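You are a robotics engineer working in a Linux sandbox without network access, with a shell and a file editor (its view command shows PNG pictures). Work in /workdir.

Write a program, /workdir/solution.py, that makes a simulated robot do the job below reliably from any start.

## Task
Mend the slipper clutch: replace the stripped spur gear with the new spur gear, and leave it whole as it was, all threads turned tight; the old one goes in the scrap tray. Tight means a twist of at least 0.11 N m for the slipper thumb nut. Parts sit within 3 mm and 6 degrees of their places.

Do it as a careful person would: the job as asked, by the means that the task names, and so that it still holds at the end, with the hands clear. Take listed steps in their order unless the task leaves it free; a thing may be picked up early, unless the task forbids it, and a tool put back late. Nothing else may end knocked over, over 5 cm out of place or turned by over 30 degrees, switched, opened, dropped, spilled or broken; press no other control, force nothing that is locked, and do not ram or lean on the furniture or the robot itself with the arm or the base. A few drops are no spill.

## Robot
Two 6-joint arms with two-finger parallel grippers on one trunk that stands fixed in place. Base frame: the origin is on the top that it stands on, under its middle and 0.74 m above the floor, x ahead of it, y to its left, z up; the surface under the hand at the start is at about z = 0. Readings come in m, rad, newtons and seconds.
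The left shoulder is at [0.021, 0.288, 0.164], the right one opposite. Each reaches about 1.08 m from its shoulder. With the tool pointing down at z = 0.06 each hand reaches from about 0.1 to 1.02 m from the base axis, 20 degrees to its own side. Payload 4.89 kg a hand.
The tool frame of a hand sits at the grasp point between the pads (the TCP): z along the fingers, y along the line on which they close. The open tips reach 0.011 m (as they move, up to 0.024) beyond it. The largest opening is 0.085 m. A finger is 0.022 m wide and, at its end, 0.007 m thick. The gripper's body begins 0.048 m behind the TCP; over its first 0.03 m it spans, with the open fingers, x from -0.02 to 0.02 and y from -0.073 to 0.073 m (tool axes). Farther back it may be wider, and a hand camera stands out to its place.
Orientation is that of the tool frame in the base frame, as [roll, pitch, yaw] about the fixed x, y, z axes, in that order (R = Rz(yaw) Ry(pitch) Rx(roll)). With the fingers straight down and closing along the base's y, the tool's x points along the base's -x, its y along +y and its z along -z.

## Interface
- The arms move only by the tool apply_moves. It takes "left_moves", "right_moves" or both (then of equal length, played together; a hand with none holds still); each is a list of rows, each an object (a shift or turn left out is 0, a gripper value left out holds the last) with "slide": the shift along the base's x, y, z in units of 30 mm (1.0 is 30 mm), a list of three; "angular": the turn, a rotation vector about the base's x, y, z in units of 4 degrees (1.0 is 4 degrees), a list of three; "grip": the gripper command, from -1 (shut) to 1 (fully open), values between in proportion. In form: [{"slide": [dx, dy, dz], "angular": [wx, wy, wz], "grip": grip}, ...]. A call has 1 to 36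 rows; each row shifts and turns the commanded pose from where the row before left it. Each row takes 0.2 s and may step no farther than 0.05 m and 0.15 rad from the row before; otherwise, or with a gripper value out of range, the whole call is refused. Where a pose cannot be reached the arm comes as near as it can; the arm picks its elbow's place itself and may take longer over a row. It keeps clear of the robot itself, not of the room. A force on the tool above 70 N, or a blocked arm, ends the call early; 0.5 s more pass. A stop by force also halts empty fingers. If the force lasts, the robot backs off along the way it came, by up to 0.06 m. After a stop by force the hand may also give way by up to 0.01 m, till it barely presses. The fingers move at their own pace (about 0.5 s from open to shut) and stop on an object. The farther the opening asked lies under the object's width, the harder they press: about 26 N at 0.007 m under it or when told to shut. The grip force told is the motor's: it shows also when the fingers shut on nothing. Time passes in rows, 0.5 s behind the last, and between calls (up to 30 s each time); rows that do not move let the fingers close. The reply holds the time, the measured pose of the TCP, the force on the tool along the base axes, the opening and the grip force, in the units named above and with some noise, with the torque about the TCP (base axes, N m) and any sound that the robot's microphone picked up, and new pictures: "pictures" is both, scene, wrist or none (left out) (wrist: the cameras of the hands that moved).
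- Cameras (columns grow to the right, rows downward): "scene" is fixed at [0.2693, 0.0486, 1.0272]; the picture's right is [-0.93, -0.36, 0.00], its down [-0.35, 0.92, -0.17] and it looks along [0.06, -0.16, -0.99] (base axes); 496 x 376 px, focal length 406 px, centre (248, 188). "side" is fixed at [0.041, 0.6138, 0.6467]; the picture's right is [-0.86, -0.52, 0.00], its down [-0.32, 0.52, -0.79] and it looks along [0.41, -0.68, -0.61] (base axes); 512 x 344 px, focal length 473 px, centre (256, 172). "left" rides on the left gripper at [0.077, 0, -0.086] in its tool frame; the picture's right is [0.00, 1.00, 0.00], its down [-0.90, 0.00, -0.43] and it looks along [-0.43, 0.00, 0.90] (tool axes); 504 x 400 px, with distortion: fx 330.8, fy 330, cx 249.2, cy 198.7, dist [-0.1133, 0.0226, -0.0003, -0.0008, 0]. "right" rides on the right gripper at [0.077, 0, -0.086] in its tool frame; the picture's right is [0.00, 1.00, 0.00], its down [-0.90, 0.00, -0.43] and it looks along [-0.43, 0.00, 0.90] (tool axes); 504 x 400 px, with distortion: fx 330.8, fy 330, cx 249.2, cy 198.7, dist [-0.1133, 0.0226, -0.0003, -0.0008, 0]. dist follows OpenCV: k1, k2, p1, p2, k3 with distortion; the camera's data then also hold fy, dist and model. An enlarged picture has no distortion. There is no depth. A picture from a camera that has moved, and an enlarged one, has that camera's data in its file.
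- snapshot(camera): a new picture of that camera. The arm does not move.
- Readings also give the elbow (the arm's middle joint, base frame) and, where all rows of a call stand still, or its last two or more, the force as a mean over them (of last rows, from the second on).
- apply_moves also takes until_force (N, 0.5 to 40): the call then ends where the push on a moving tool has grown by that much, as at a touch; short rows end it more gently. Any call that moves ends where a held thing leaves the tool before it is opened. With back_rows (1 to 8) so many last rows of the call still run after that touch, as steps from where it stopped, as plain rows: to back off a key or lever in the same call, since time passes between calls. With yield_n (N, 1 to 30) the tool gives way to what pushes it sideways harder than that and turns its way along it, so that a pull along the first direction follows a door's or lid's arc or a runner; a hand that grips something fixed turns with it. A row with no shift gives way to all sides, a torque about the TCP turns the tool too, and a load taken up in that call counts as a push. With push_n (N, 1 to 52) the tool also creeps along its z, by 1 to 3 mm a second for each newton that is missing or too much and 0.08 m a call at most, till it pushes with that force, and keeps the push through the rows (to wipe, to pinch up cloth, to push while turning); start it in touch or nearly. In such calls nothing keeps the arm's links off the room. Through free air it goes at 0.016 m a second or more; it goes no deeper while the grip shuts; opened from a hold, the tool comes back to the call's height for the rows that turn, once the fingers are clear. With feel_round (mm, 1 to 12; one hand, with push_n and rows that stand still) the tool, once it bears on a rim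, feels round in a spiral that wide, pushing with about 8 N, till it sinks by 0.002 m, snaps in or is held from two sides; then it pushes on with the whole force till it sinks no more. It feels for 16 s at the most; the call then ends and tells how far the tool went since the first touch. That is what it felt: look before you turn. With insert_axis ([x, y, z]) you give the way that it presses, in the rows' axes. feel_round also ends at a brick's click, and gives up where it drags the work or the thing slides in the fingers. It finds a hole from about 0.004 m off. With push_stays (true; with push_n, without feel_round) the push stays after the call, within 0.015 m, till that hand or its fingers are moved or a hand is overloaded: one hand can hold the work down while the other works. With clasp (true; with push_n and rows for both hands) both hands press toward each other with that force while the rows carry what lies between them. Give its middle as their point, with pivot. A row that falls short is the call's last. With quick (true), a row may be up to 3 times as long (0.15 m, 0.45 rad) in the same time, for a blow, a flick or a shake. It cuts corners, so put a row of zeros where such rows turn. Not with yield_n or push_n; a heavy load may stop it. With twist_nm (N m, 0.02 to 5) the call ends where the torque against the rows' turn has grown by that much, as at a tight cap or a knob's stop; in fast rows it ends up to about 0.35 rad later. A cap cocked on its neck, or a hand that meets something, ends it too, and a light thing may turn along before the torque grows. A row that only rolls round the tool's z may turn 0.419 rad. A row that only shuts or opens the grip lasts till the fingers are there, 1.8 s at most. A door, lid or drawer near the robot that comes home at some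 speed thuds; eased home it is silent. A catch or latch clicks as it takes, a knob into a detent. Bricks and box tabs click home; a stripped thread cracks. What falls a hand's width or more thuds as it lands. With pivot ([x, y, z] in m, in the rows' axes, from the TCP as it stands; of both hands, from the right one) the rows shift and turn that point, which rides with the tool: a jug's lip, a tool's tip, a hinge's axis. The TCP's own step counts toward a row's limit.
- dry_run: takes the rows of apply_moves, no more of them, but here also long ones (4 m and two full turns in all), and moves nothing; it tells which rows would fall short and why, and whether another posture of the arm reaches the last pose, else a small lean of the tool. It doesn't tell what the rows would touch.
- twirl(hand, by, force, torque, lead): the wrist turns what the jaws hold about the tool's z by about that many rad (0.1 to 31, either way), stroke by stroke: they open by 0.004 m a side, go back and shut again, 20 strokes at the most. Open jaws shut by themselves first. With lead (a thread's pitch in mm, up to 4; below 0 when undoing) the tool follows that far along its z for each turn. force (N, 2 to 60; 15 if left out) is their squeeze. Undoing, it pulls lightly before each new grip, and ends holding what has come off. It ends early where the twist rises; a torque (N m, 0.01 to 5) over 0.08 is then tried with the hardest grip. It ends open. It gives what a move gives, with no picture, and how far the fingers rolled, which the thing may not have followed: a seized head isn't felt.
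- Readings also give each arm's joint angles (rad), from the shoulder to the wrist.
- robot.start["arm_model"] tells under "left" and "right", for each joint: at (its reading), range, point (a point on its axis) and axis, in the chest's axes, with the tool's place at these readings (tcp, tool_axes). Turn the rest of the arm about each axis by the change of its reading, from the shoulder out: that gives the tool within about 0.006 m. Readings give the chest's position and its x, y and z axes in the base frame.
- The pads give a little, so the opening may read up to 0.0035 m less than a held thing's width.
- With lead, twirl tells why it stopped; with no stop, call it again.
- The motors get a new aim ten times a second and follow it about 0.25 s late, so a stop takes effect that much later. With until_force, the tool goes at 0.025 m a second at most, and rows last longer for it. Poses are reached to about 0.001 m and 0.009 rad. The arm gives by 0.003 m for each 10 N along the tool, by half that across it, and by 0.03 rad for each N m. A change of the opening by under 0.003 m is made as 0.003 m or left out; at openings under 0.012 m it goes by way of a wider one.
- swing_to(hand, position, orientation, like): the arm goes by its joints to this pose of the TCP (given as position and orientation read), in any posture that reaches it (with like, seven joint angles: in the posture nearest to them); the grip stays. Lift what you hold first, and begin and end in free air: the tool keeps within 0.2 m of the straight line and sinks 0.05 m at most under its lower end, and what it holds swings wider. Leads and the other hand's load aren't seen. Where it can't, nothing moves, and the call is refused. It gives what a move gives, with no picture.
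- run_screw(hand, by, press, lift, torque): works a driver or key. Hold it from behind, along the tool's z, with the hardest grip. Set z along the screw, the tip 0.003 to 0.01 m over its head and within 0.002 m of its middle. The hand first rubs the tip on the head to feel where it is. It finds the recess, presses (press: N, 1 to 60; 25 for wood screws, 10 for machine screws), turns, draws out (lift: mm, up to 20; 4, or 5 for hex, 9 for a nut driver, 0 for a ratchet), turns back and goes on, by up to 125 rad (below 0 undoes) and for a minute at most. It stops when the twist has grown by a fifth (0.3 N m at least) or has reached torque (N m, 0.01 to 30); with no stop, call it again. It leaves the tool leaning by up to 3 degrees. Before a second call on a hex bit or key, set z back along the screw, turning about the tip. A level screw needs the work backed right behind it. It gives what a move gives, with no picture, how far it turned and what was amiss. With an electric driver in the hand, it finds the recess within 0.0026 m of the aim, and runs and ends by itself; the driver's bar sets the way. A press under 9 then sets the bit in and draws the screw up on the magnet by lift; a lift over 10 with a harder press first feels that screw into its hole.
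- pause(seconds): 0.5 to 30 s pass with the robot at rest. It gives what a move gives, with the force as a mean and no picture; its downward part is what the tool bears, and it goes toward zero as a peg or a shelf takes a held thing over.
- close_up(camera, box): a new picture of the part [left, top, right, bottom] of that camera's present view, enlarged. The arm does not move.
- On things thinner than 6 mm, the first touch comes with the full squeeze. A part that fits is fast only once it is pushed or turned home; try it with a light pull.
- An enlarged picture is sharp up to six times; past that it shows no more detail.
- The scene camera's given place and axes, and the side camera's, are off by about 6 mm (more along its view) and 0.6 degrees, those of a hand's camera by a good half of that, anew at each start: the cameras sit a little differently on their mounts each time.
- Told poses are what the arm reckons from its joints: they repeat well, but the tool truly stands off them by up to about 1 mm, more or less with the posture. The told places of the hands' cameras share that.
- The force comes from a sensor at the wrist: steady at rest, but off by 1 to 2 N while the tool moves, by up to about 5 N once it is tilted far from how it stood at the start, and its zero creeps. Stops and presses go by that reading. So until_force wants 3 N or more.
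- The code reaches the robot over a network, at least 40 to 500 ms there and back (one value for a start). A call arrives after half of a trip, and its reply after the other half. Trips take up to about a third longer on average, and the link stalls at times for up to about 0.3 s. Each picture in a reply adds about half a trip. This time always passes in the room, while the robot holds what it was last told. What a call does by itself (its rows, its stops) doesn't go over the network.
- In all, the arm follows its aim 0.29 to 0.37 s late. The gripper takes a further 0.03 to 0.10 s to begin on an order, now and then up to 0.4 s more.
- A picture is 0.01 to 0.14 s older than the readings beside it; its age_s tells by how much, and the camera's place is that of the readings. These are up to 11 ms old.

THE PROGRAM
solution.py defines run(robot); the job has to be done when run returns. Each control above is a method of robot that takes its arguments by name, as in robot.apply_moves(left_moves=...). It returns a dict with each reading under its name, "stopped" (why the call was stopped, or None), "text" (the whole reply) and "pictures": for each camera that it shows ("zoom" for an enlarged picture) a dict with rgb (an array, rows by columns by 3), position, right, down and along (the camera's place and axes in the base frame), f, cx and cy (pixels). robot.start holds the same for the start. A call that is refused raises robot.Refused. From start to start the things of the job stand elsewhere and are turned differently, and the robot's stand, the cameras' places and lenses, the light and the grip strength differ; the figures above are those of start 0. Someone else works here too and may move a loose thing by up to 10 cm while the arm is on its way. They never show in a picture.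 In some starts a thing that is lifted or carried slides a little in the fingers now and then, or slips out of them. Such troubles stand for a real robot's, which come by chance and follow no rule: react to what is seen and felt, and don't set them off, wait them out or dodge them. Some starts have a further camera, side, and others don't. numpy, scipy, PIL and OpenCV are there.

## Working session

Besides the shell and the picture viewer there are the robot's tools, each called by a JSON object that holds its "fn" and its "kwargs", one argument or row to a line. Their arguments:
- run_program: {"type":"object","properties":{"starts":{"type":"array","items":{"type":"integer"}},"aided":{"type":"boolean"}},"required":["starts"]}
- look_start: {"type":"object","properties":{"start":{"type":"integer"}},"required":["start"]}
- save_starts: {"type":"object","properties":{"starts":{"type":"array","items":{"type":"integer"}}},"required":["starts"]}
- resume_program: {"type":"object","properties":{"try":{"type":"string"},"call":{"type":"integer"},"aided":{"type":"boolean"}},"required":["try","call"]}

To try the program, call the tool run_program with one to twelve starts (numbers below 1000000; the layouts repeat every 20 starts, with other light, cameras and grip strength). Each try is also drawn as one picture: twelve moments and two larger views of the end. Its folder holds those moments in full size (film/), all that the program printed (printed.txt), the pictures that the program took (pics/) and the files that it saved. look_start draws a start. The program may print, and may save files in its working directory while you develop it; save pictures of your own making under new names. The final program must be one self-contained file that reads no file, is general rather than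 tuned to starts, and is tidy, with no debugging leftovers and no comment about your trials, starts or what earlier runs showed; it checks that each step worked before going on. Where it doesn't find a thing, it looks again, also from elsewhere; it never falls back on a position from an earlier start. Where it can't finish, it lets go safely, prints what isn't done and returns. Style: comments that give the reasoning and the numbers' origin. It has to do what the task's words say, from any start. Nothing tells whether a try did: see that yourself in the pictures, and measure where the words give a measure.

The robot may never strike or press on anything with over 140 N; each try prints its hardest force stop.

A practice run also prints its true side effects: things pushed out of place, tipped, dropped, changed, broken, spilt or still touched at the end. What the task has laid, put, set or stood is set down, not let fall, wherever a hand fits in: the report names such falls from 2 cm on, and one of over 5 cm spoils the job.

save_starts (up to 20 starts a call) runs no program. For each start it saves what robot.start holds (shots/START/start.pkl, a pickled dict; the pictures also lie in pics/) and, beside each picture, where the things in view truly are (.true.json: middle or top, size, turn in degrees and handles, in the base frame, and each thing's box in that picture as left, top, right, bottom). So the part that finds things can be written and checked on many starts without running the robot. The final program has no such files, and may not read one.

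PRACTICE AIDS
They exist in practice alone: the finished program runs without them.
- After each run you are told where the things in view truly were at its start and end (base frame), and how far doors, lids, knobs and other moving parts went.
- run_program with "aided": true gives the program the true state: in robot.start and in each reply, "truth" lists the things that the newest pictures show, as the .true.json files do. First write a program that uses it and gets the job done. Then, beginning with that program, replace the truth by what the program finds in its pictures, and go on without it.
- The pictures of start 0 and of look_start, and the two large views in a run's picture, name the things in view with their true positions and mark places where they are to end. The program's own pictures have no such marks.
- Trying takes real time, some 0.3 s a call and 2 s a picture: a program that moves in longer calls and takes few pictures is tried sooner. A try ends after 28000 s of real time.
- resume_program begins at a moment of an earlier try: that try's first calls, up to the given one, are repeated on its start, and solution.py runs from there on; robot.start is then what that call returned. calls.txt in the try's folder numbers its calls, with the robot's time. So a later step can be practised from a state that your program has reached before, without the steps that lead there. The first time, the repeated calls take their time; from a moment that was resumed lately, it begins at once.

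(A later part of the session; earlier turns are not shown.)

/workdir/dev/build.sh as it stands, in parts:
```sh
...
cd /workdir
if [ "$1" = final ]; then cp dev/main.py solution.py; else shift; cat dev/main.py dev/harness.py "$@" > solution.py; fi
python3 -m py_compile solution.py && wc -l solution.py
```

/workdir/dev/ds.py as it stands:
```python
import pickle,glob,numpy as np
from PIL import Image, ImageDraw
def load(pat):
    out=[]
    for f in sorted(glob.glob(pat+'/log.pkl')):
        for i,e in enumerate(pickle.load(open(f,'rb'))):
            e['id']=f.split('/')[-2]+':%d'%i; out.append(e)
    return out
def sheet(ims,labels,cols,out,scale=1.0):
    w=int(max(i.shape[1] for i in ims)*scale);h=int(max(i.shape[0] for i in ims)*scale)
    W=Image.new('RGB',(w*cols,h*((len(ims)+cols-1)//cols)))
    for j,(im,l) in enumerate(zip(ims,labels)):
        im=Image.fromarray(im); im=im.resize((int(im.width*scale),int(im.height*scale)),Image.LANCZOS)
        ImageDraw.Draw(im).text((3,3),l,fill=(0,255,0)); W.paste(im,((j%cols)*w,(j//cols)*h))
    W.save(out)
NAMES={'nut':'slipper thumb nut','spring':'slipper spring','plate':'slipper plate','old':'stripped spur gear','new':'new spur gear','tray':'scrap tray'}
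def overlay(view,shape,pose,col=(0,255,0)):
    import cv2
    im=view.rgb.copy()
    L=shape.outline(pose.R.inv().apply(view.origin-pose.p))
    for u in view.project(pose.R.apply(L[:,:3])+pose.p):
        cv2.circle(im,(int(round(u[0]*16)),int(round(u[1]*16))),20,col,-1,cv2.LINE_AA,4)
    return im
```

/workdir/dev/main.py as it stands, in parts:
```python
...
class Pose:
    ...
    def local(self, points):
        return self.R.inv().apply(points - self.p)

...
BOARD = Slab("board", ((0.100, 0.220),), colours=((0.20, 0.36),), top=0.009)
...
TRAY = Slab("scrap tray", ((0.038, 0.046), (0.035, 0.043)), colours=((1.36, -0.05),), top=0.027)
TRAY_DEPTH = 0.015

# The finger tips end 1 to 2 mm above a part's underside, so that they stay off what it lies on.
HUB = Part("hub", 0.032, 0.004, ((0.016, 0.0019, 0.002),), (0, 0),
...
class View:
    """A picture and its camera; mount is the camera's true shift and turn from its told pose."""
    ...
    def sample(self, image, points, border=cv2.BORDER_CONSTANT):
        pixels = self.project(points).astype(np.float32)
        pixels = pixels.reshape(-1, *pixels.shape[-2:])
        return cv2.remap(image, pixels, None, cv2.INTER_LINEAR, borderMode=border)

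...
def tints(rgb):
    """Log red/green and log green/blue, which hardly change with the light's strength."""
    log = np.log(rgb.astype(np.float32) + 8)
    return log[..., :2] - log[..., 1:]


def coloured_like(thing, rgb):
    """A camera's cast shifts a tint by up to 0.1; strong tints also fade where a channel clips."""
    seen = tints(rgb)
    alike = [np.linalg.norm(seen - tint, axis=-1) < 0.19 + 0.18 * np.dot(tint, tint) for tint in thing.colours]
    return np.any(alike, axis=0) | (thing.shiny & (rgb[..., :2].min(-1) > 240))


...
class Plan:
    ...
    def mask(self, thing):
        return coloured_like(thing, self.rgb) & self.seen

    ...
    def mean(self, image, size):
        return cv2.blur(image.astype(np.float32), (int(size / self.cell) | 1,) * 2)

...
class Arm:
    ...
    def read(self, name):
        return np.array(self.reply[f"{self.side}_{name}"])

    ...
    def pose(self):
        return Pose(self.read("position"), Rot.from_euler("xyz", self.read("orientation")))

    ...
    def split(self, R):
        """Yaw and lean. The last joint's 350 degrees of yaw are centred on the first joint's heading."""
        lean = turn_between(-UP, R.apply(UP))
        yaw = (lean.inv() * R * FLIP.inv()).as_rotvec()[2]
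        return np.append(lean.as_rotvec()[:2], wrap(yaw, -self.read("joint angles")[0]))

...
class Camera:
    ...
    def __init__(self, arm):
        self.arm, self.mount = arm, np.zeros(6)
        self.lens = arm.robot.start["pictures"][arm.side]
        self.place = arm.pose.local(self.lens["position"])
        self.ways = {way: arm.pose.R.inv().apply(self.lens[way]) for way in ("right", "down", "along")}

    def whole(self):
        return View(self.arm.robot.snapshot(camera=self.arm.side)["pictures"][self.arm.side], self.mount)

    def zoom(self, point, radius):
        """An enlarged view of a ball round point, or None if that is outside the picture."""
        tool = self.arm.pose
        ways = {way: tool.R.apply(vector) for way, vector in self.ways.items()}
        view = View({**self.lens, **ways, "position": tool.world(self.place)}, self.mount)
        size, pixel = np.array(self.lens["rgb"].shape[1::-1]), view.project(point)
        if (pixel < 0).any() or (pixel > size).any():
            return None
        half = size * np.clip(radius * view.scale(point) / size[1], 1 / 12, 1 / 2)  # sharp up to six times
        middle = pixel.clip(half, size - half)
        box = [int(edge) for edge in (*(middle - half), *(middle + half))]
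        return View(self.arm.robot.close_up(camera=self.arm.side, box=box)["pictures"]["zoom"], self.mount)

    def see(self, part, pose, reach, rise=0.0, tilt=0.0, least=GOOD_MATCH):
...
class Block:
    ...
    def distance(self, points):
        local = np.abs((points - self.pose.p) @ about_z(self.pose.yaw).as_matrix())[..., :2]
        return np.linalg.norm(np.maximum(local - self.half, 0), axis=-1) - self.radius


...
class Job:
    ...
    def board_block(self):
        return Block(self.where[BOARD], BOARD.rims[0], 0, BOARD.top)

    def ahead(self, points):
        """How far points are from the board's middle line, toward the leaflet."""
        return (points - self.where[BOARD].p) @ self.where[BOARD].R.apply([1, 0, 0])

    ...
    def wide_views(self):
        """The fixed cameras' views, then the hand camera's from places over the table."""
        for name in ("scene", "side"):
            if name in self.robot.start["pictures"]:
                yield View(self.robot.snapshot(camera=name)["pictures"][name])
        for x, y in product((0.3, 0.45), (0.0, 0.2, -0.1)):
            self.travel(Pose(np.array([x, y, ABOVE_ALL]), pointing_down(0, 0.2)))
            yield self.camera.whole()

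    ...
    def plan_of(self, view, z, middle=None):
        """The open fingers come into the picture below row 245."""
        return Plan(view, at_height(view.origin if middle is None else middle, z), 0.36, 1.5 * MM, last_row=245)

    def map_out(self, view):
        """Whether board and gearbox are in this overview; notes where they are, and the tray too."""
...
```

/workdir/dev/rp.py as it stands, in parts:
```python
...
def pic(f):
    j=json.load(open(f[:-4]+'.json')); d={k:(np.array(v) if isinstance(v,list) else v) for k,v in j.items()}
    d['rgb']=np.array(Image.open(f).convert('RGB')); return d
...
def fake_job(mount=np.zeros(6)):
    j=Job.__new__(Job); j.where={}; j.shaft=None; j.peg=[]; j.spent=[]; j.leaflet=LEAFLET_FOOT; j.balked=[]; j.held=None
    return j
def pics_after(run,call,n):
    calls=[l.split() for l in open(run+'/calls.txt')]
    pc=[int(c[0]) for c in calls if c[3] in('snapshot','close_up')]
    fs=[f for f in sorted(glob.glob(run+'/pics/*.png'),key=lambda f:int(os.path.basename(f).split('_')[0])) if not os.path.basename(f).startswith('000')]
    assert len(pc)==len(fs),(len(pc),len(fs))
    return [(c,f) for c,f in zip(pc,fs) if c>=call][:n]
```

```bash
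cd /workdir && cat > /tmp/c1.py <<'E'
import sys,re; sys.path.insert(0,'dev')
from rp import *
import pickle
rows={}
for run in sorted(glob.glob('runs/02[3-8]_*')):
    if not os.path.exists(run+'/out.txt'): continue
    st=int(run.split('start')[1])
    txt=open(run+'/out.txt').read()
    d={}
    for n,fr,rgb,t in re.findall(r'colour (\S+) (\S+) (\[.*?\]) (\[.*?\])',txt):
        d.setdefault(n,[]).append((float(fr),*eval(t)))
    if not d: continue
    first=[f for c,f in pics_after(run,1,30) if 'left' in f]
    v=View(pic(first[0])); j=fake_job(); j.map_out(v)
    plan=j.plan_of(v,BOARD.top); on=(j.board_block().distance(plan.points)<=0)&plan.seen
    t=tints(plan.rgb); ok=on&(plan.rgb.max(-1)<245)&plan.mask(BOARD)
    off=(j.board_block().distance(plan.points)>0.02)&plan.seen&(j.ahead(plan.points)<0.1)
    rows[st]=(np.median(t[ok],0),np.median(t[off],0),{n:(np.min(np.array(x)[:,0]),np.median(np.array(x)[:,0]),np.median(np.array(x)[:,1:],0)) for n,x in d.items()},plan.mask(BOARD)[on].mean())
pickle.dump(rows,open('/tmp/c1.pkl','wb'))
for st,(b,tb,d,fr) in sorted(rows.items(),key=lambda r:r[1][0].sum()):
    print(st,'board',b,'%.2f'%fr,'table',tb,' | '.join('%s %.2f %.2f %s'%(n[:3],*d[n]) for n in ('new_gear','spring','thumb_nut','stripped_gear','hub') if n in d))
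E
python3 /tmp/c1.py
```

```text
51 board [0.07 0.25] 0.64 table [-0.14 -0.07] new 0.87 0.87 [-0.1  -0.02] | spr 0.06 0.24 [-0.08 -0.01] | thu 0.94 0.94 [0.23 0.9 ]
178 board [0.11 0.3 ] 0.75 table [-0.08 -0.01] new 1.00 1.00 [-0.04  0.04] | spr 0.78 0.88 [-0.02  0.06] | thu 0.73 0.86 [0.29 0.98] | str 0.97 0.97 [0.22 0.29] | hub 1.00 1.00 [-0.04  0.03]
57 board [0.15 0.34] 0.76 table [-0.04  0.02] new 0.97 1.00 [0.   0.07] | spr 0.76 0.91 [0.02 0.11] | thu 0.84 0.97 [0.33 1.01] | str 0.97 0.98 [0.27 0.34] | hub 1.00 1.00 [0.   0.06]
118 board [0.16 0.33] 0.75 table [-0.02  0.02] new 0.94 1.00 [0.02 0.07] | spr 0.88 0.94 [0.03 0.09] | thu 0.79 0.93 [0.34 1.  ] | str 0.97 0.98 [0.29 0.33] | hub 1.00 1.00 [0.01 0.05]
59 board [0.18 0.32] 0.76 table [-0.02  0.01] new 1.00 1.00 [0.01 0.06] | spr 0.85 0.91 [0.03 0.08] | thu 0.79 0.94 [0.34 0.98] | str 0.87 0.94 [0.29 0.32] | hub 1.00 1.00 [0.01 0.05]
105 board [0.17 0.33] 0.76 table [-0.03  0.02] new 1.00 1.00 [0.   0.06] | spr 0.79 0.94 [0.02 0.09] | thu 0.85 0.91 [0.32 0.99] | str 0.97 0.98 [0.28 0.32] | hub 1.00 1.00 [0.   0.05]
117 board [0.18 0.32] 0.74 table [-0.01  0.01] new 0.93 1.00 [0.03 0.07] | spr 0.82 0.91 [0.05 0.09] | thu 0.36 0.94 [0.36 1.02] | str 0.97 0.98 [0.3  0.33] | hub 1.00 1.00 [0.03 0.05]
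116 board [0.17 0.34] 0.76 table [-0.04  0.02] new 1.00 1.00 [0.   0.07] | spr 0.82 0.94 [0.02 0.09] | thu 0.85 0.94 [0.33 0.98] | str 0.97 0.97 [0.28 0.34] | hub 1.00 1.00 [0.   0.05]
112 board [0.2  0.32] 0.74 table [0.01 0.02] new 0.97 1.00 [0.04 0.06] | spr 0.85 0.91 [0.06 0.08] | thu 0.73 0.91 [0.36 0.98] | str 0.97 0.98 [0.3  0.31] | hub 1.00 1.00 [0.04 0.05]
110 board [0.19 0.32] 0.72 table [-0.01  0.01] new 1.00 1.00 [0.03 0.06] | spr 0.82 0.88 [0.05 0.09] | thu 0.78 0.88 [0.35 0.99] | str 0.97 0.98 [0.3  0.32] | hub 1.00 1.00 [0.03 0.05]
50 board [0.18 0.34] 0.76 table [-0.02  0.02] new 0.97 1.00 [0.02 0.08] | spr 0.76 0.91 [0.05 0.12] | thu 0.91 0.94 [0.34 1.  ] | str 0.84 0.94 [0.3  0.31] | hub 1.00 1.00 [0.02 0.05]
160 board [0.19 0.33] 0.75 table [-0.  0.] new 0.97 1.00 [0.   0.05] | spr 0.88 0.91 [0.05 0.08] | thu 0.73 0.94 [0.35 0.97] | str 0.97 0.98 [0.29 0.3 ] | hub 1.00 1.00 [0.03 0.03]
119 board [0.19 0.33] 0.76 table [0.   0.03] new 0.97 1.00 [0.03 0.07] | spr 0.79 0.91 [0.05 0.1 ] | thu 0.82 0.94 [0.36 1.  ] | str 0.97 0.98 [0.3  0.33] | hub 1.00 1.00 [0.03 0.06]
39 board [0.19 0.33] 0.76 table [0.   0.03] new 0.97 1.00 [0.04 0.07] | spr 0.79 0.91 [0.06 0.1 ] | thu 0.47 0.94 [0.36 1.02] | str 0.97 0.98 [0.3  0.32] | hub 1.00 1.00 [0.04 0.06]
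123 board [0.18 0.35] 0.76 table [-0.01  0.04] new 0.97 1.00 [0.02 0.07] | spr 0.82 0.91 [0.05 0.12] | thu 0.75 0.91 [0.34 1.  ] | str 0.97 0.98 [0.29 0.34] | hub 1.00 1.00 [0.02 0.07]
109 board [0.18 0.35] 0.75 table [-0.02  0.03] new 0.97 1.00 [0.02 0.08] | spr 0.85 0.91 [0.04 0.12] | thu 0.81 0.94 [0.34 1.03] | str 0.97 0.98 [0.29 0.34] | hub 1.00 1.00 [0.02 0.07]
113 board [0.19 0.35] 0.76 table [0.   0.03] new 0.97 1.00 [0.03 0.08] | spr 0.85 0.91 [0.06 0.12] | thu 0.82 0.95 [0.36 1.01] | str 0.97 0.98 [0.3  0.34] | hub 1.00 1.00 [0.04 0.07]
108 board [0.21 0.33] 0.74 table [0.   0.02] new 0.94 1.00 [0.04 0.07] | spr 0.85 0.91 [0.05 0.08] | thu 0.82 0.91 [0.36 0.98] | str 0.97 0.98 [0.29 0.33] | hub 1.00 1.00 [0.03 0.04]
138 board [0.19 0.35] 0.76 table [-0.01  0.03] new 0.94 1.00 [0.03 0.08] | spr 0.82 0.93 [0.05 0.11] | thu 0.79 0.93 [0.35 1.04] | str 0.97 0.98 [0.29 0.34] | hub 1.00 1.00 [0.03 0.06]
135 board [0.21 0.33] 0.76 table [0.01 0.02] new 0.97 1.00 [0.04 0.07] | spr 0.76 0.91 [0.07 0.1 ] | thu 0.82 0.93 [0.36 1.04] | str 0.97 0.98 [0.3  0.34] | hub 1.00 1.00 [0.04 0.06]
46 board [0.19 0.35] 0.76 table [0.   0.04] new 0.94 1.00 [0.03 0.08] | spr 0.73 0.91 [0.06 0.12] | thu 0.85 0.97 [0.35 1.02] | str 0.97 0.98 [0.3  0.33] | hub 1.00 1.00 [0.04 0.07]
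104 board [0.2  0.35] 0.76 table [-0.01  0.03] new 1.00 1.00 [0.03 0.08] | spr 0.82 0.88 [0.05 0.11] | thu 0.81 0.95 [0.34 1.  ] | str 0.97 0.98 [0.29 0.34] | hub 1.00 1.00 [0.03 0.06]
103 board [0.2  0.35] 0.76 table [0.01 0.03] new 1.00 1.00 [0.04 0.07] | spr 0.70 0.88 [0.06 0.1 ] | thu 0.91 0.95 [0.36 1.01] | str 0.97 0.98 [0.31 0.33] | hub 1.00 1.00 [0.05 0.07]
151 board [0.18 0.37] 0.77 table [-0.01  0.05] new 0.97 1.00 [0.02 0.1 ] | spr 0.79 0.88 [0.04 0.13] | thu 0.78 0.93 [0.34 1.08] | str 0.97 0.98 [0.3  0.36] | hub 1.00 1.00 [0.02 0.08]
61 board [0.18 0.37] 0.76 table [-0.01  0.06] new 0.94 1.00 [0.02 0.09] | spr 0.82 0.88 [0.05 0.14] | thu 0.94 1.00 [0.35 1.05] | str 0.81 0.92 [0.3  0.35] | hub 1.00 1.00 [0.04 0.1 ]
60 board [0.21 0.34] 0.76 table [0.02 0.03] new 0.93 1.00 [0.06 0.08] | spr 0.70 0.88 [0.08 0.1 ] | thu 0.85 0.91 [0.38 1.02] | str 0.97 0.98 [0.33 0.34] | hub 1.00 1.00 [0.06 0.07]
54 board [0.21 0.34] 0.76 table [0.03 0.04] new 0.93 1.00 [0.06 0.08] | spr 0.82 0.91 [0.08 0.1 ] | thu 0.76 0.93 [0.38 1.02] | str 0.97 0.98 [0.33 0.33] | hub 1.00 1.00 [0.06 0.07]
52 board [0.2  0.36] 0.77 table [0.01 0.05] new 0.90 1.00 [0.04 0.1 ] | spr 0.79 0.91 [0.05 0.12] | thu 0.88 0.94 [0.36 1.05] | str 0.97 0.98 [0.3  0.35] | hub 1.00 1.00 [0.04 0.08]
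120 board [0.19 0.38] 0.77 table [0.   0.06] new 0.94 1.00 [0.04 0.11] | spr 0.74 0.85 [0.06 0.15] | thu 0.88 0.95 [0.36 1.06] | str 0.97 0.98 [0.31 0.38] | hub 1.00 1.00 [0.04 0.1 ]
56 board [0.23 0.34] 0.76 table [0.02 0.02] new 0.94 1.00 [0.06 0.07] | spr 0.85 0.91 [0.08 0.09] | thu 0.88 0.94 [0.39 1.  ] | str 0.84 0.97 [0.34 0.32] | hub 1.00 1.00 [0.06 0.05]
55 board [0.21 0.36] 0.76 table [0.02 0.06] new 0.90 1.00 [0.05 0.1 ] | spr 0.76 0.91 [0.08 0.12] | thu 0.81 0.91 [0.39 1.04] | str 0.97 0.98 [0.33 0.35] | hub 1.00 1.00 [0.05 0.08]
143 board [0.24 0.34] 0.76 table [0.03 0.02] new 0.94 1.00 [0.07 0.08] | spr 0.82 0.88 [0.09 0.09] | thu 0.78 0.95 [0.4  1.04] | str 0.97 0.98 [0.34 0.34] | hub 1.00 1.00 [0.07 0.06]
41 board [0.23 0.34] 0.76 table [0.03 0.03] new 0.97 1.00 [0.07 0.08] | spr 0.74 0.91 [0.09 0.11] | thu 0.76 0.94 [0.39 0.99] | str 0.97 0.98 [0.34 0.35] | hub 1.00 1.00 [0.07 0.07]
134 board [0.21 0.37] 0.76 table [0.03 0.07] new 0.94 1.00 [0.06 0.1 ] | spr 0.79 0.88 [0.08 0.14] | thu 0.79 0.95 [0.38 1.08] | str 0.97 0.97 [0.33 0.37] | hub 1.00 1.00 [0.06 0.1 ]
58 board [0.21 0.37] 0.77 table [0.01 0.06] new 0.91 1.00 [0.04 0.1 ] | spr 0.79 0.85 [0.06 0.14] | thu 0.88 1.00 [0.36 1.07] | str 0.97 0.98 [0.3  0.38] | hub 1.00 1.00 [0.04 0.1 ]
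169 board [0.19 0.4 ] 0.78 table [0.   0.08] new 0.94 1.00 [0.04 0.13] | spr 0.68 0.88 [0.06 0.16] | thu 0.88 0.97 [0.36 1.08] | str 0.93 0.97 [0.31 0.4 ] | hub 1.00 1.00 [0.03 0.13]
127 board [0.22 0.37] 0.76 table [0.01 0.05] new 0.91 1.00 [0.05 0.1 ] | spr 0.71 0.90 [0.07 0.13] | thu 0.76 0.91 [0.37 1.05] | str 0.97 0.98 [0.32 0.37] | hub 1.00 1.00 [0.05 0.07]
111 board [0.23 0.36] 0.76 table [0.04 0.05] new 0.94 1.00 [0.08 0.1 ] | spr 0.47 0.88 [0.1  0.12] | thu 0.70 0.94 [0.4  1.06] | str 0.93 0.97 [0.35 0.35] | hub 1.00 1.00 [0.08 0.08]
121 board [0.23 0.37] 0.77 table [0.03 0.06] new 0.97 1.00 [0.06 0.11] | spr 0.76 0.85 [0.08 0.13] | thu 0.78 0.93 [0.39 1.04] | str 0.97 0.98 [0.33 0.36] | hub 1.00 1.00 [0.06 0.09]
53 board [0.24 0.38] 0.76 table [0.05 0.06] new 0.81 1.00 [0.08 0.11] | spr 0.73 0.88 [0.1  0.14] | thu 0.88 0.97 [0.41 1.08] | str 0.97 0.98 [0.36 0.38] | hub 1.00 1.00 [0.08 0.1 ]
144 board [0.23 0.4 ] 0.77 table [0.02 0.09] new 0.94 1.00 [0.06 0.13] | spr 0.85 0.91 [0.07 0.15] | thu 0.85 0.94 [0.38 1.07] | str 0.90 0.95 [0.33 0.4 ] | hub 1.00 1.00 [0.05 0.11]
115 board [0.26 0.37] 0.77 table [0.06 0.06] new 0.84 1.00 [0.09 0.1 ] | spr 0.74 0.85 [0.11 0.13] | thu 0.85 0.94 [0.42 1.06] | str 0.97 0.98 [0.36 0.36] | hub 1.00 1.00 [0.08 0.08]
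114 board [0.22 0.41] 0.77 table [0.04 0.09] new 0.87 1.00 [0.06 0.13] | spr 0.85 0.91 [0.09 0.15] | thu 0.91 0.95 [0.41 1.14] | str 0.93 0.97 [0.35 0.41] | hub 1.00 1.00 [0.07 0.12]
102 board [0.23 0.4 ] 0.78 table [0.04 0.08] new 0.83 1.00 [0.07 0.13] | spr 0.82 0.91 [0.09 0.15] | thu 0.84 0.95 [0.4 1.1] | str 0.93 0.97 [0.34 0.4 ] | hub 1.00 1.00 [0.07 0.1 ]
106 board [0.26 0.38] 0.77 table [0.06 0.06] new 0.88 1.00 [0.08 0.11] | spr 0.64 0.85 [0.12 0.14] | thu 0.81 0.95 [0.41 1.06] | str 0.97 0.98 [0.36 0.38] | hub 1.00 1.00 [0.09 0.1 ]
131 board [0.23 0.41] 0.78 table [0.04 0.09] new 0.84 1.00 [0.06 0.13] | spr 0.71 0.85 [0.1  0.16] | thu 0.88 0.97 [0.4  1.12] | str 0.93 0.97 [0.35 0.41] | hub 1.00 1.00 [0.08 0.13]
162 board [0.23 0.41] 0.77 table [0.03 0.07] new 0.91 1.00 [0.   0.06] | spr 0.85 0.91 [0.09 0.15] | thu 0.85 0.95 [0.39 1.04] | str 0.97 0.98 [0.33 0.39] | hub 1.00 1.00 [0.07 0.11]
107 board [0.26 0.38] 0.78 table [0.07 0.07] new 0.83 0.97 [0.1  0.12] | spr 0.82 0.85 [0.12 0.14] | thu 0.88 0.93 [0.43 1.1 ] | str 0.97 0.97 [0.38 0.38] | hub 1.00 1.00 [0.09 0.09]
124 board [0.26 0.4 ] 0.75 table [0.06 0.09] new 0.90 1.00 [0.09 0.13] | spr 0.76 0.88 [0.12 0.15] | thu 0.88 1.00 [0.42 1.1 ] | str 0.97 0.98 [0.36 0.4 ] | hub 1.00 1.00 [0.1  0.11]
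125 board [0.26 0.4 ] 0.77 table [0.07 0.09] new 0.88 1.00 [0.09 0.13] | spr 0.82 0.88 [0.12 0.15] | thu 0.78 0.94 [0.42 1.08] | str 0.97 0.98 [0.37 0.38] | hub 1.00 1.00 [0.11 0.13]
133 board [0.26 0.42] 0.78 table [0.07 0.11] new 0.75 1.00 [0.1  0.15] | spr 0.74 0.88 [0.13 0.17] | thu 0.88 0.94 [0.43 1.13] | str 0.97 0.98 [0.37 0.41] | hub 1.00 1.00 [0.1  0.12]
170 board [0.26 0.43] 0.79 table [0.06 0.11] new 0.80 1.00 [0.1  0.16] | spr 0.79 0.91 [0.12 0.18] | thu 0.88 0.94 [0.42 1.14] | str 0.93 0.93 [0.37 0.42] | hub 1.00 1.00 [0.08 0.12]
```

```bash
cd /workdir && cat > /tmp/c2.py <<'E'
import sys,re; sys.path.insert(0,'dev')
from rp import *
import pickle
rows=pickle.load(open('/tmp/c1.pkl','rb'))
def cast(rgb):
    t=tints(cv2.blur(rgb,(5,5))[::4,::4]).reshape(-1,2); c=np.median(t,0)
    for _ in range(2): c=np.median(t[np.linalg.norm(t-c,axis=1)<0.15],0)
    return c
A=[];B=[]
for st,(b,tb,d,fr) in rows.items():
    run=sorted(glob.glob('runs/02[3-8]_start%d'%st))[-1]
    fs=[f for c,f in pics_after(run,1,30) if 'left' in f]
    f0=glob.glob(run+'/pics/000_left.png')
    if f0: A.append(b-cast(pic(f0[0])['rgb']))
    for f in fs[:6]: B.append(b-cast(pic(f)['rgb']))
for X in (A,B):
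    X=np.array(X); print(len(X),X.mean(0),X.std(0).round(3),X.min(0),X.max(0))
for cam in ('scene','side'):
    X=[];C=[]
    for s in range(100,180):
        st=pickle.load(open('shots/%d/start.pkl'%s,'rb'))
        if cam not in st['pictures']: continue
        v=View(st['pictures'][cam]); tr=json.load(open('shots/%d/pics/000_scene.true.json'%s))
        tr=tr if isinstance(tr,list) else tr.get('things',tr)
        g=[t for t in tr if t['name'] in('stripped spur gear','slipper thumb nut')]
        if not g: continue
        S=np.array(g[0]['centre']); S[2]=0.009
        pts=S+np.array([[x,y,0] for x in np.linspace(-0.08,0.08,12) for y in np.linspace(0.08,0.2,12)])
        c=cast(v.picture['rgb']); t=np.median(tints(v.sample(v.picture['rgb'],pts))[0],0)
        X.append(t-c); C.append(c)
    X=np.array(X);C=np.array(C); print(cam,len(X),np.median(X,0),np.percentile(X,[5,95],axis=0).ravel(),X.min(0),X.max(0),'cast',C.mean(0),C.std(0),C.min(0),C.max(0))
E
python3 /tmp/c2.py
```

```text
52 [0.15 0.27] [0.01 0.01] [0.14 0.25] [0.19 0.31]
312 [0.18 0.3 ] [0.01 0.01] [0.15 0.26] [0.2  0.33]
scene 80 [0.16 0.28] [0.14 0.25 0.18 0.31] [0.13 0.23] [0.2  0.32] cast [0.03 0.07] [0.04 0.03] [-0.08  0.  ] [0.19 0.16]
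side 80 [0.15 0.29] [0.1  0.14 0.18 0.32] [-0.33 -0.21] [0.18 0.33] cast [0.05 0.08] [0.04 0.04] [-0.09 -0.05] [0.24 0.2 ]
```

```bash
cd /workdir && python3 - <<'E'
s=open('dev/main.py').read()
s=s.replace('''def coloured_like(thing, rgb):
    """A camera's cast shifts a tint by up to 0.1; strong tints also fade where a channel clips."""
''','''def white_balance(rgb):
    """Gains that take out a camera's cast, told by the grey table that fills most of a whole picture."""
    seen = tints(cv2.blur(rgb, (5, 5))).reshape(-1, 2)
    table = np.median(seen[np.linalg.norm(seen - np.median(seen, axis=0), axis=1) < 0.15], axis=0)
    red, blue = TABLE_TINT - table
    gains = np.exp([red, 0, -blue], dtype=np.float32)
    return gains / gains.min()  # none under 1, so that glare stays bright


def balanced(picture, gains):
    return {**picture, "rgb": picture["rgb"] * gains}


def coloured_like(thing, rgb):
    """Grain and reflections scatter a tint by about 0.1; strong tints also fade where a channel clips."""
''')
s=s.replace('''TRAY_DEPTH = 0.015
''','''TRAY_DEPTH = 0.015
TABLE_TINT = (0.04, 0.08)
''')
s=s.replace('''        self.place = arm.pose.local(self.lens["position"])
''','''        self.gains = white_balance(self.lens["rgb"])
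        self.place = arm.pose.local(self.lens["position"])
''')
s=s.replace('''        return View(self.arm.robot.snapshot(camera=self.arm.side)["pictures"][self.arm.side], self.mount)
''','''        picture = self.arm.robot.snapshot(camera=self.arm.side)["pictures"][self.arm.side]
        return View(balanced(picture, self.gains), self.mount)
''')
s=s.replace('''        return View(self.arm.robot.close_up(camera=self.arm.side, box=box)["pictures"]["zoom"], self.mount)
''','''        picture = self.arm.robot.close_up(camera=self.arm.side, box=box)["pictures"]["zoom"]
        return View(balanced(picture, self.gains), self.mount)
''')
s=s.replace('''                yield View(self.robot.snapshot(camera=name)["pictures"][name])
''','''                picture = self.robot.snapshot(camera=name)["pictures"][name]
                yield View(balanced(picture, white_balance(picture["rgb"])))
''')
open('dev/main.py','w').write(s)
E
grep -v colour runs/028_start58/out.txt | sed -n '/DROP thumb/,$p' | cut -c1-200; echo ======;  grep -v colour runs/028_start53/out.txt | grep -B12 -A8 'shifted in' | cut -c1-200
```

```text
DROP thumb nut at [ 70. 110. 145.] call 305
   apply_moves #306 t=658  [0.3818, 0.0421, 0.1452] [-0.9, 0.0, 0.1] [0.0, -0.13, -0.01] None ['heard: thud']
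screwing on the thumb nut: the thumb nut slipped out of the fingers
  identify #312 t=665 thumb nut -> [ 71.5 108.3  15.3] tilt 1 yaw -0 sc 0.81 | err [ 1.  -1.  -0.7] tilt 0
  measure #323 t=679 thumb nut -> [ 70.1 109.1  16. ] tilt 0 yaw -0 sc 0.78 | err [-0.4 -0.2  0. ] tilt 0
  plan_grasp #324 t=679 thumb nut -> [ 70.1 109.1  35.3] tilt 180 yaw 90 sc 0.00 0.0380
  see #329 t=691 thumb nut -> [ 70.1 108.7  16. ] tilt 0 yaw -0 sc 0.77 | err [-0.4 -0.6  0. ] tilt 0
  see #331 t=694 thumb nut -> [ 70.3 109.1  16. ] tilt 0 yaw -0 sc 0.89 | err [-0.3 -0.2  0. ] tilt 0
  see #341 t=713 plate -> [-0.1 -0.1 93.5] tilt 0 yaw 0 sc 0.64 | err [-0.6 -0.4 -0.5] tilt 0
  see #343 t=715 thumb nut -> [  0.3  -0.3 132.8] tilt 2 yaw -0 sc 0.65 | err [-0.3 -0.7 -1.2] tilt 2
  set_down #352 t=732 [ 71.4 109.5  36.6] tilt 179 yaw 90 sc 0.00 -> [ 72.1 108.9  14.6] tilt 2 yaw 0 sc 0.00
  see #353 t=732 thumb nut -> [ 71.8 109.9  16. ] tilt 0 yaw 0 sc 0.76 | err [0.1 0.4 0. ] tilt 0
screwing on the thumb nut: the thumb nut shifted in the fingers
  plan_grasp #355 t=734 thumb nut -> [ 71.8 109.9  35.3] tilt 180 yaw 90 sc 0.00 0.0380
  see #360 t=744 thumb nut -> [ 71.8 110.   16. ] tilt 0 yaw 0 sc 0.75 | err [0.1 0.6 0. ] tilt 0
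  see #362 t=747 thumb nut -> [ 71.7 110.1  16. ] tilt 0 yaw 0 sc 0.87 | err [0.1 0.6 0. ] tilt 0
  see #368 t=762 plate -> [ 0.1  0.2 93.5] tilt 0 yaw 0 sc 0.63 | err [-0.5 -0.3 -0.5] tilt 0
  see #370 t=764 thumb nut -> [ -0.5  -1.1 133.9] tilt 1 yaw -0 sc 0.66 | err [-0.  -1.3 -1.1] tilt 1
  set_down #379 t=781 [ 71.2 109.4  36.2] tilt 179 yaw 90 sc 0.00 -> [ 71.6 108.   15. ] tilt 1 yaw 0 sc 0.00
  see #380 t=781 thumb nut -> [ 71.2 108.9  16. ] tilt 0 yaw 0 sc 0.75 | err [-0.4 -0.4  0. ] tilt 0
screwing on the thumb nut: the thumb nut shifted in the fingers
  plan_grasp #382 t=783 thumb nut -> [ 71.2 108.9  35.3] tilt 180 yaw 90 sc 0.00 0.0380
  see #387 t=791 thumb nut -> [ 71.2 109.   16. ] tilt 0 yaw 0 sc 0.76 | err [-0.3 -0.3  0. ] tilt 0
  see #389 t=795 thumb nut -> [ 71.1 109.1  16. ] tilt 0 yaw 0 sc 0.88 | err [-0.4 -0.1  0. ] tilt 0
  see #399 t=814 plate -> [ 0.1 -0.2 93.5] tilt 0 yaw 0 sc 0.64 | err [-0.4 -0.5 -0.5] tilt 0
  see #401 t=816 thumb nut -> [ -0.8  -0.5 134. ] tilt 4 yaw 0 sc 0.68 | err [-0.2 -0.9 -1. ] tilt 4
  set_down #410 t=833 [ 71.3 109.7  35.7] tilt 179 yaw 90 sc 0.00 -> [ 70.7 109.2  15.4] tilt 4 yaw 0 sc 0.00
  see #411 t=833 thumb nut -> [ 70.5 109.6  16. ] tilt 0 yaw 0 sc 0.75 | err [0.1 0.1 0. ] tilt 0
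screwing on the thumb nut: the thumb nut shifted in the fingers
  plan_grasp #413 t=835 thumb nut -> [ 70.5 109.6  35.3] tilt 180 yaw 90 sc 0.00 0.0380
  see #418 t=843 thumb nut -> [ 70.7 109.7  16. ] tilt 0 yaw 0 sc 0.77 | err [0.3 0.2 0. ] tilt 0
  see #420 t=847 thumb nut -> [ 70.6 110.1  16. ] tilt 0 yaw 0 sc 0.87 | err [0.2 0.6 0. ] tilt 0
  see #427 t=863 plate -> [-0.1  0.2 93.5] tilt 0 yaw 0 sc 0.63 | err [-0.4 -0.3 -0.5] tilt 0
  see #429 t=865 thumb nut -> [  0.   -0.9 132.8] tilt 1 yaw 0 sc 0.67 | err [-0.4 -0.2 -1.2] tilt 0
   twirl #433 t=931 17.628 [0.3116, -0.0673, 0.14] [0.1, 0.2, 0.1] [-0.02, -0.01, 0.0] None 
  centre_on_nut #436 t=934  -> 0.0016
   twirl #437 t=993 15.708 [0.3118, -0.0668, 0.1379] [0.5, 0.2, 0.1] [-0.03, 0.04, -0.01] None 
  centre_on_nut #444 t=1000  -> -0.0005
   twirl #445 t=1034 4.433 [0.3113, -0.0673, 0.1368] [0.0, 0.4, 0.1] [-0.05, 0.0, 0.01] the twist at the wrist rose to the torque asked for 
  centre_on_nut #448 t=1037  -> -0.0009
  plan_grasp #449 t=1037 thumb nut -> [  0.   -0.2 137.4] tilt 180 yaw 90 sc 0.00 0.0380
  see #455 t=1044 thumb nut -> [ -0.2  -0.3 118.1] tilt 0 yaw 0 sc 0.73 | err [-0.6 -0.6 -0.9] tilt 0
  see #457 t=1047 thumb nut -> [ -0.2  -0.1 118.1] tilt 0 yaw 0 sc 0.88 | err [-0.6 -0.3 -0.9] tilt 0
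   twists [0.0, 0.13, 0.2, 0.21] 0.0025
  centre_on_nut #471 t=1063  -> -0.0006
  find_tray #476 t=1069  -> [   0.1 -159.8   27. ] tilt 0 yaw -0 sc 0.88
  scrapped #477 t=1069  -> True
The clutch is mended.
END t=1073 calls=478 cpu=28
======
  see #301 t=662 spring -> [75.4 31.9 16. ] tilt 0 yaw 0 sc 0.90 | err [-0.2 -0.2  0. ] tilt 0
  see #303 t=665 spring -> [75.4 31.7 16. ] tilt 0 yaw 0 sc 0.79 | err [-0.2 -0.4  0. ] tilt 0
  see #313 t=685 plate -> [-0.5  0.  93.5] tilt 0 yaw 0 sc 0.75 | err [-0.1 -0.  -0.5] tilt 0
  see #315 t=687 spring -> [ -0.6   0.3 134.6] tilt 0 yaw -67 sc 0.71 | err [0.2 0.2 0.6] tilt 1
  see #324 t=702 spring -> [ -0.4  -0.4 105. ] tilt 0 yaw 0 sc 0.80 | err [-0.6  0.6  0. ] tilt 0
  plan_grasp #325 t=702 thumb nut -> [ 69.3 174.6  35.3] tilt 180 yaw 90 sc 0.00 0.0380
  see #330 t=712 thumb nut -> [ 69.1 174.4  16. ] tilt 0 yaw 0 sc 0.76 | err [-0.1  0.3  0. ] tilt 0
  see #332 t=716 thumb nut -> [ 69.4 174.4  16. ] tilt 0 yaw 0 sc 0.90 | err [0.3 0.3 0. ] tilt 0
  see #342 t=736 plate -> [ 0.   0.1 93.5] tilt 0 yaw 0 sc 0.64 | err [-0.1  0.1 -0.5] tilt 0
  see #344 t=738 thumb nut -> [ -0.3  -0.4 134.7] tilt 2 yaw 0 sc 0.71 | err [-0.4 -0.3 -0.3] tilt 2
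  set_down #353 t=755 [ 52.6 174.9  35.5] tilt 179 yaw 90 sc 0.00 -> [ 52.5 173.4  15.3] tilt 2 yaw 0 sc 0.00
  see #354 t=755 thumb nut -> [ 52.2 174.6  16. ] tilt 0 yaw 0 sc 0.78 | err [0.1 0.7 0. ] tilt 0
screwing on the thumb nut: the thumb nut shifted in the fingers
  plan_grasp #356 t=757 thumb nut -> [ 52.2 174.6  35.3] tilt 180 yaw 90 sc 0.00 0.0380
  see #361 t=766 thumb nut -> [ 52.3 174.5  16. ] tilt 0 yaw 0 sc 0.77 | err [0.2 0.5 0. ] tilt 0
  see #363 t=769 thumb nut -> [ 52.4 174.5  16. ] tilt 0 yaw 0 sc 0.91 | err [0.3 0.6 0. ] tilt 0
   SHORT #368 [261.9  82.3 213.6] [  0.3   0.  -89.9] off [-0.2 -0.6 -1.7] [0.  0.  0.1] [ 0.7 -0.2  0.   2.1  1.9  1.6 -0.9]
  see #369 t=784 plate -> [-0.2  0.1 93.5] tilt 0 yaw 0 sc 0.65 | err [-0.3  0.1 -0.5] tilt 0
  see #371 t=786 thumb nut -> [  0.2  -0.2 132.8] tilt 1 yaw -0 sc 0.72 | err [-0.1 -1.1 -0.2] tilt 1
  set_down #380 t=804 [ 52.7 174.8  37.2] tilt 179 yaw 90 sc 0.00 -> [ 52.5 173.9  15.1] tilt 1 yaw -0 sc 0.00
  see #381 t=804 thumb nut -> [ 52.4 175.1  16. ] tilt 0 yaw 0 sc 0.76 | err [0.1 0.2 0. ] tilt 0
screwing on the thumb nut: the thumb nut shifted in the fingers
  plan_grasp #383 t=806 thumb nut -> [ 52.4 175.1  35.3] tilt 180 yaw 90 sc 0.00 0.0380
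  see #388 t=815 thumb nut -> [ 52.6 174.9  16. ] tilt 0 yaw 0 sc 0.78 | err [0.3 0.  0. ] tilt 0
  see #390 t=819 thumb nut -> [ 52.7 175.   16. ] tilt 0 yaw 0 sc 0.90 | err [0.4 0.2 0. ] tilt 0
  see #396 t=834 plate -> [ 0.2 -0.  93.5] tilt 0 yaw 0 sc 0.65 | err [-0.1  0.1 -0.5] tilt 0
  see #398 t=836 thumb nut -> [  0.2  -0.8 135.1] tilt 2 yaw -0 sc 0.73 | err [ 0.1  0.3 -0.9] tilt 1
   twirl #405 t=907 17.453 [0.2623, 0.0818, 0.1405] [0.2, 0.0, -0.2] [-0.01, 0.03, 0.01] None 
  centre_on_nut #408 t=910  -> 0.0020
   twirl #409 t=970 15.708 [0.2617, 0.0825, 0.1376] [0.2, 0.2, -0.4] [-0.05, 0.04, 0.02] None 
```

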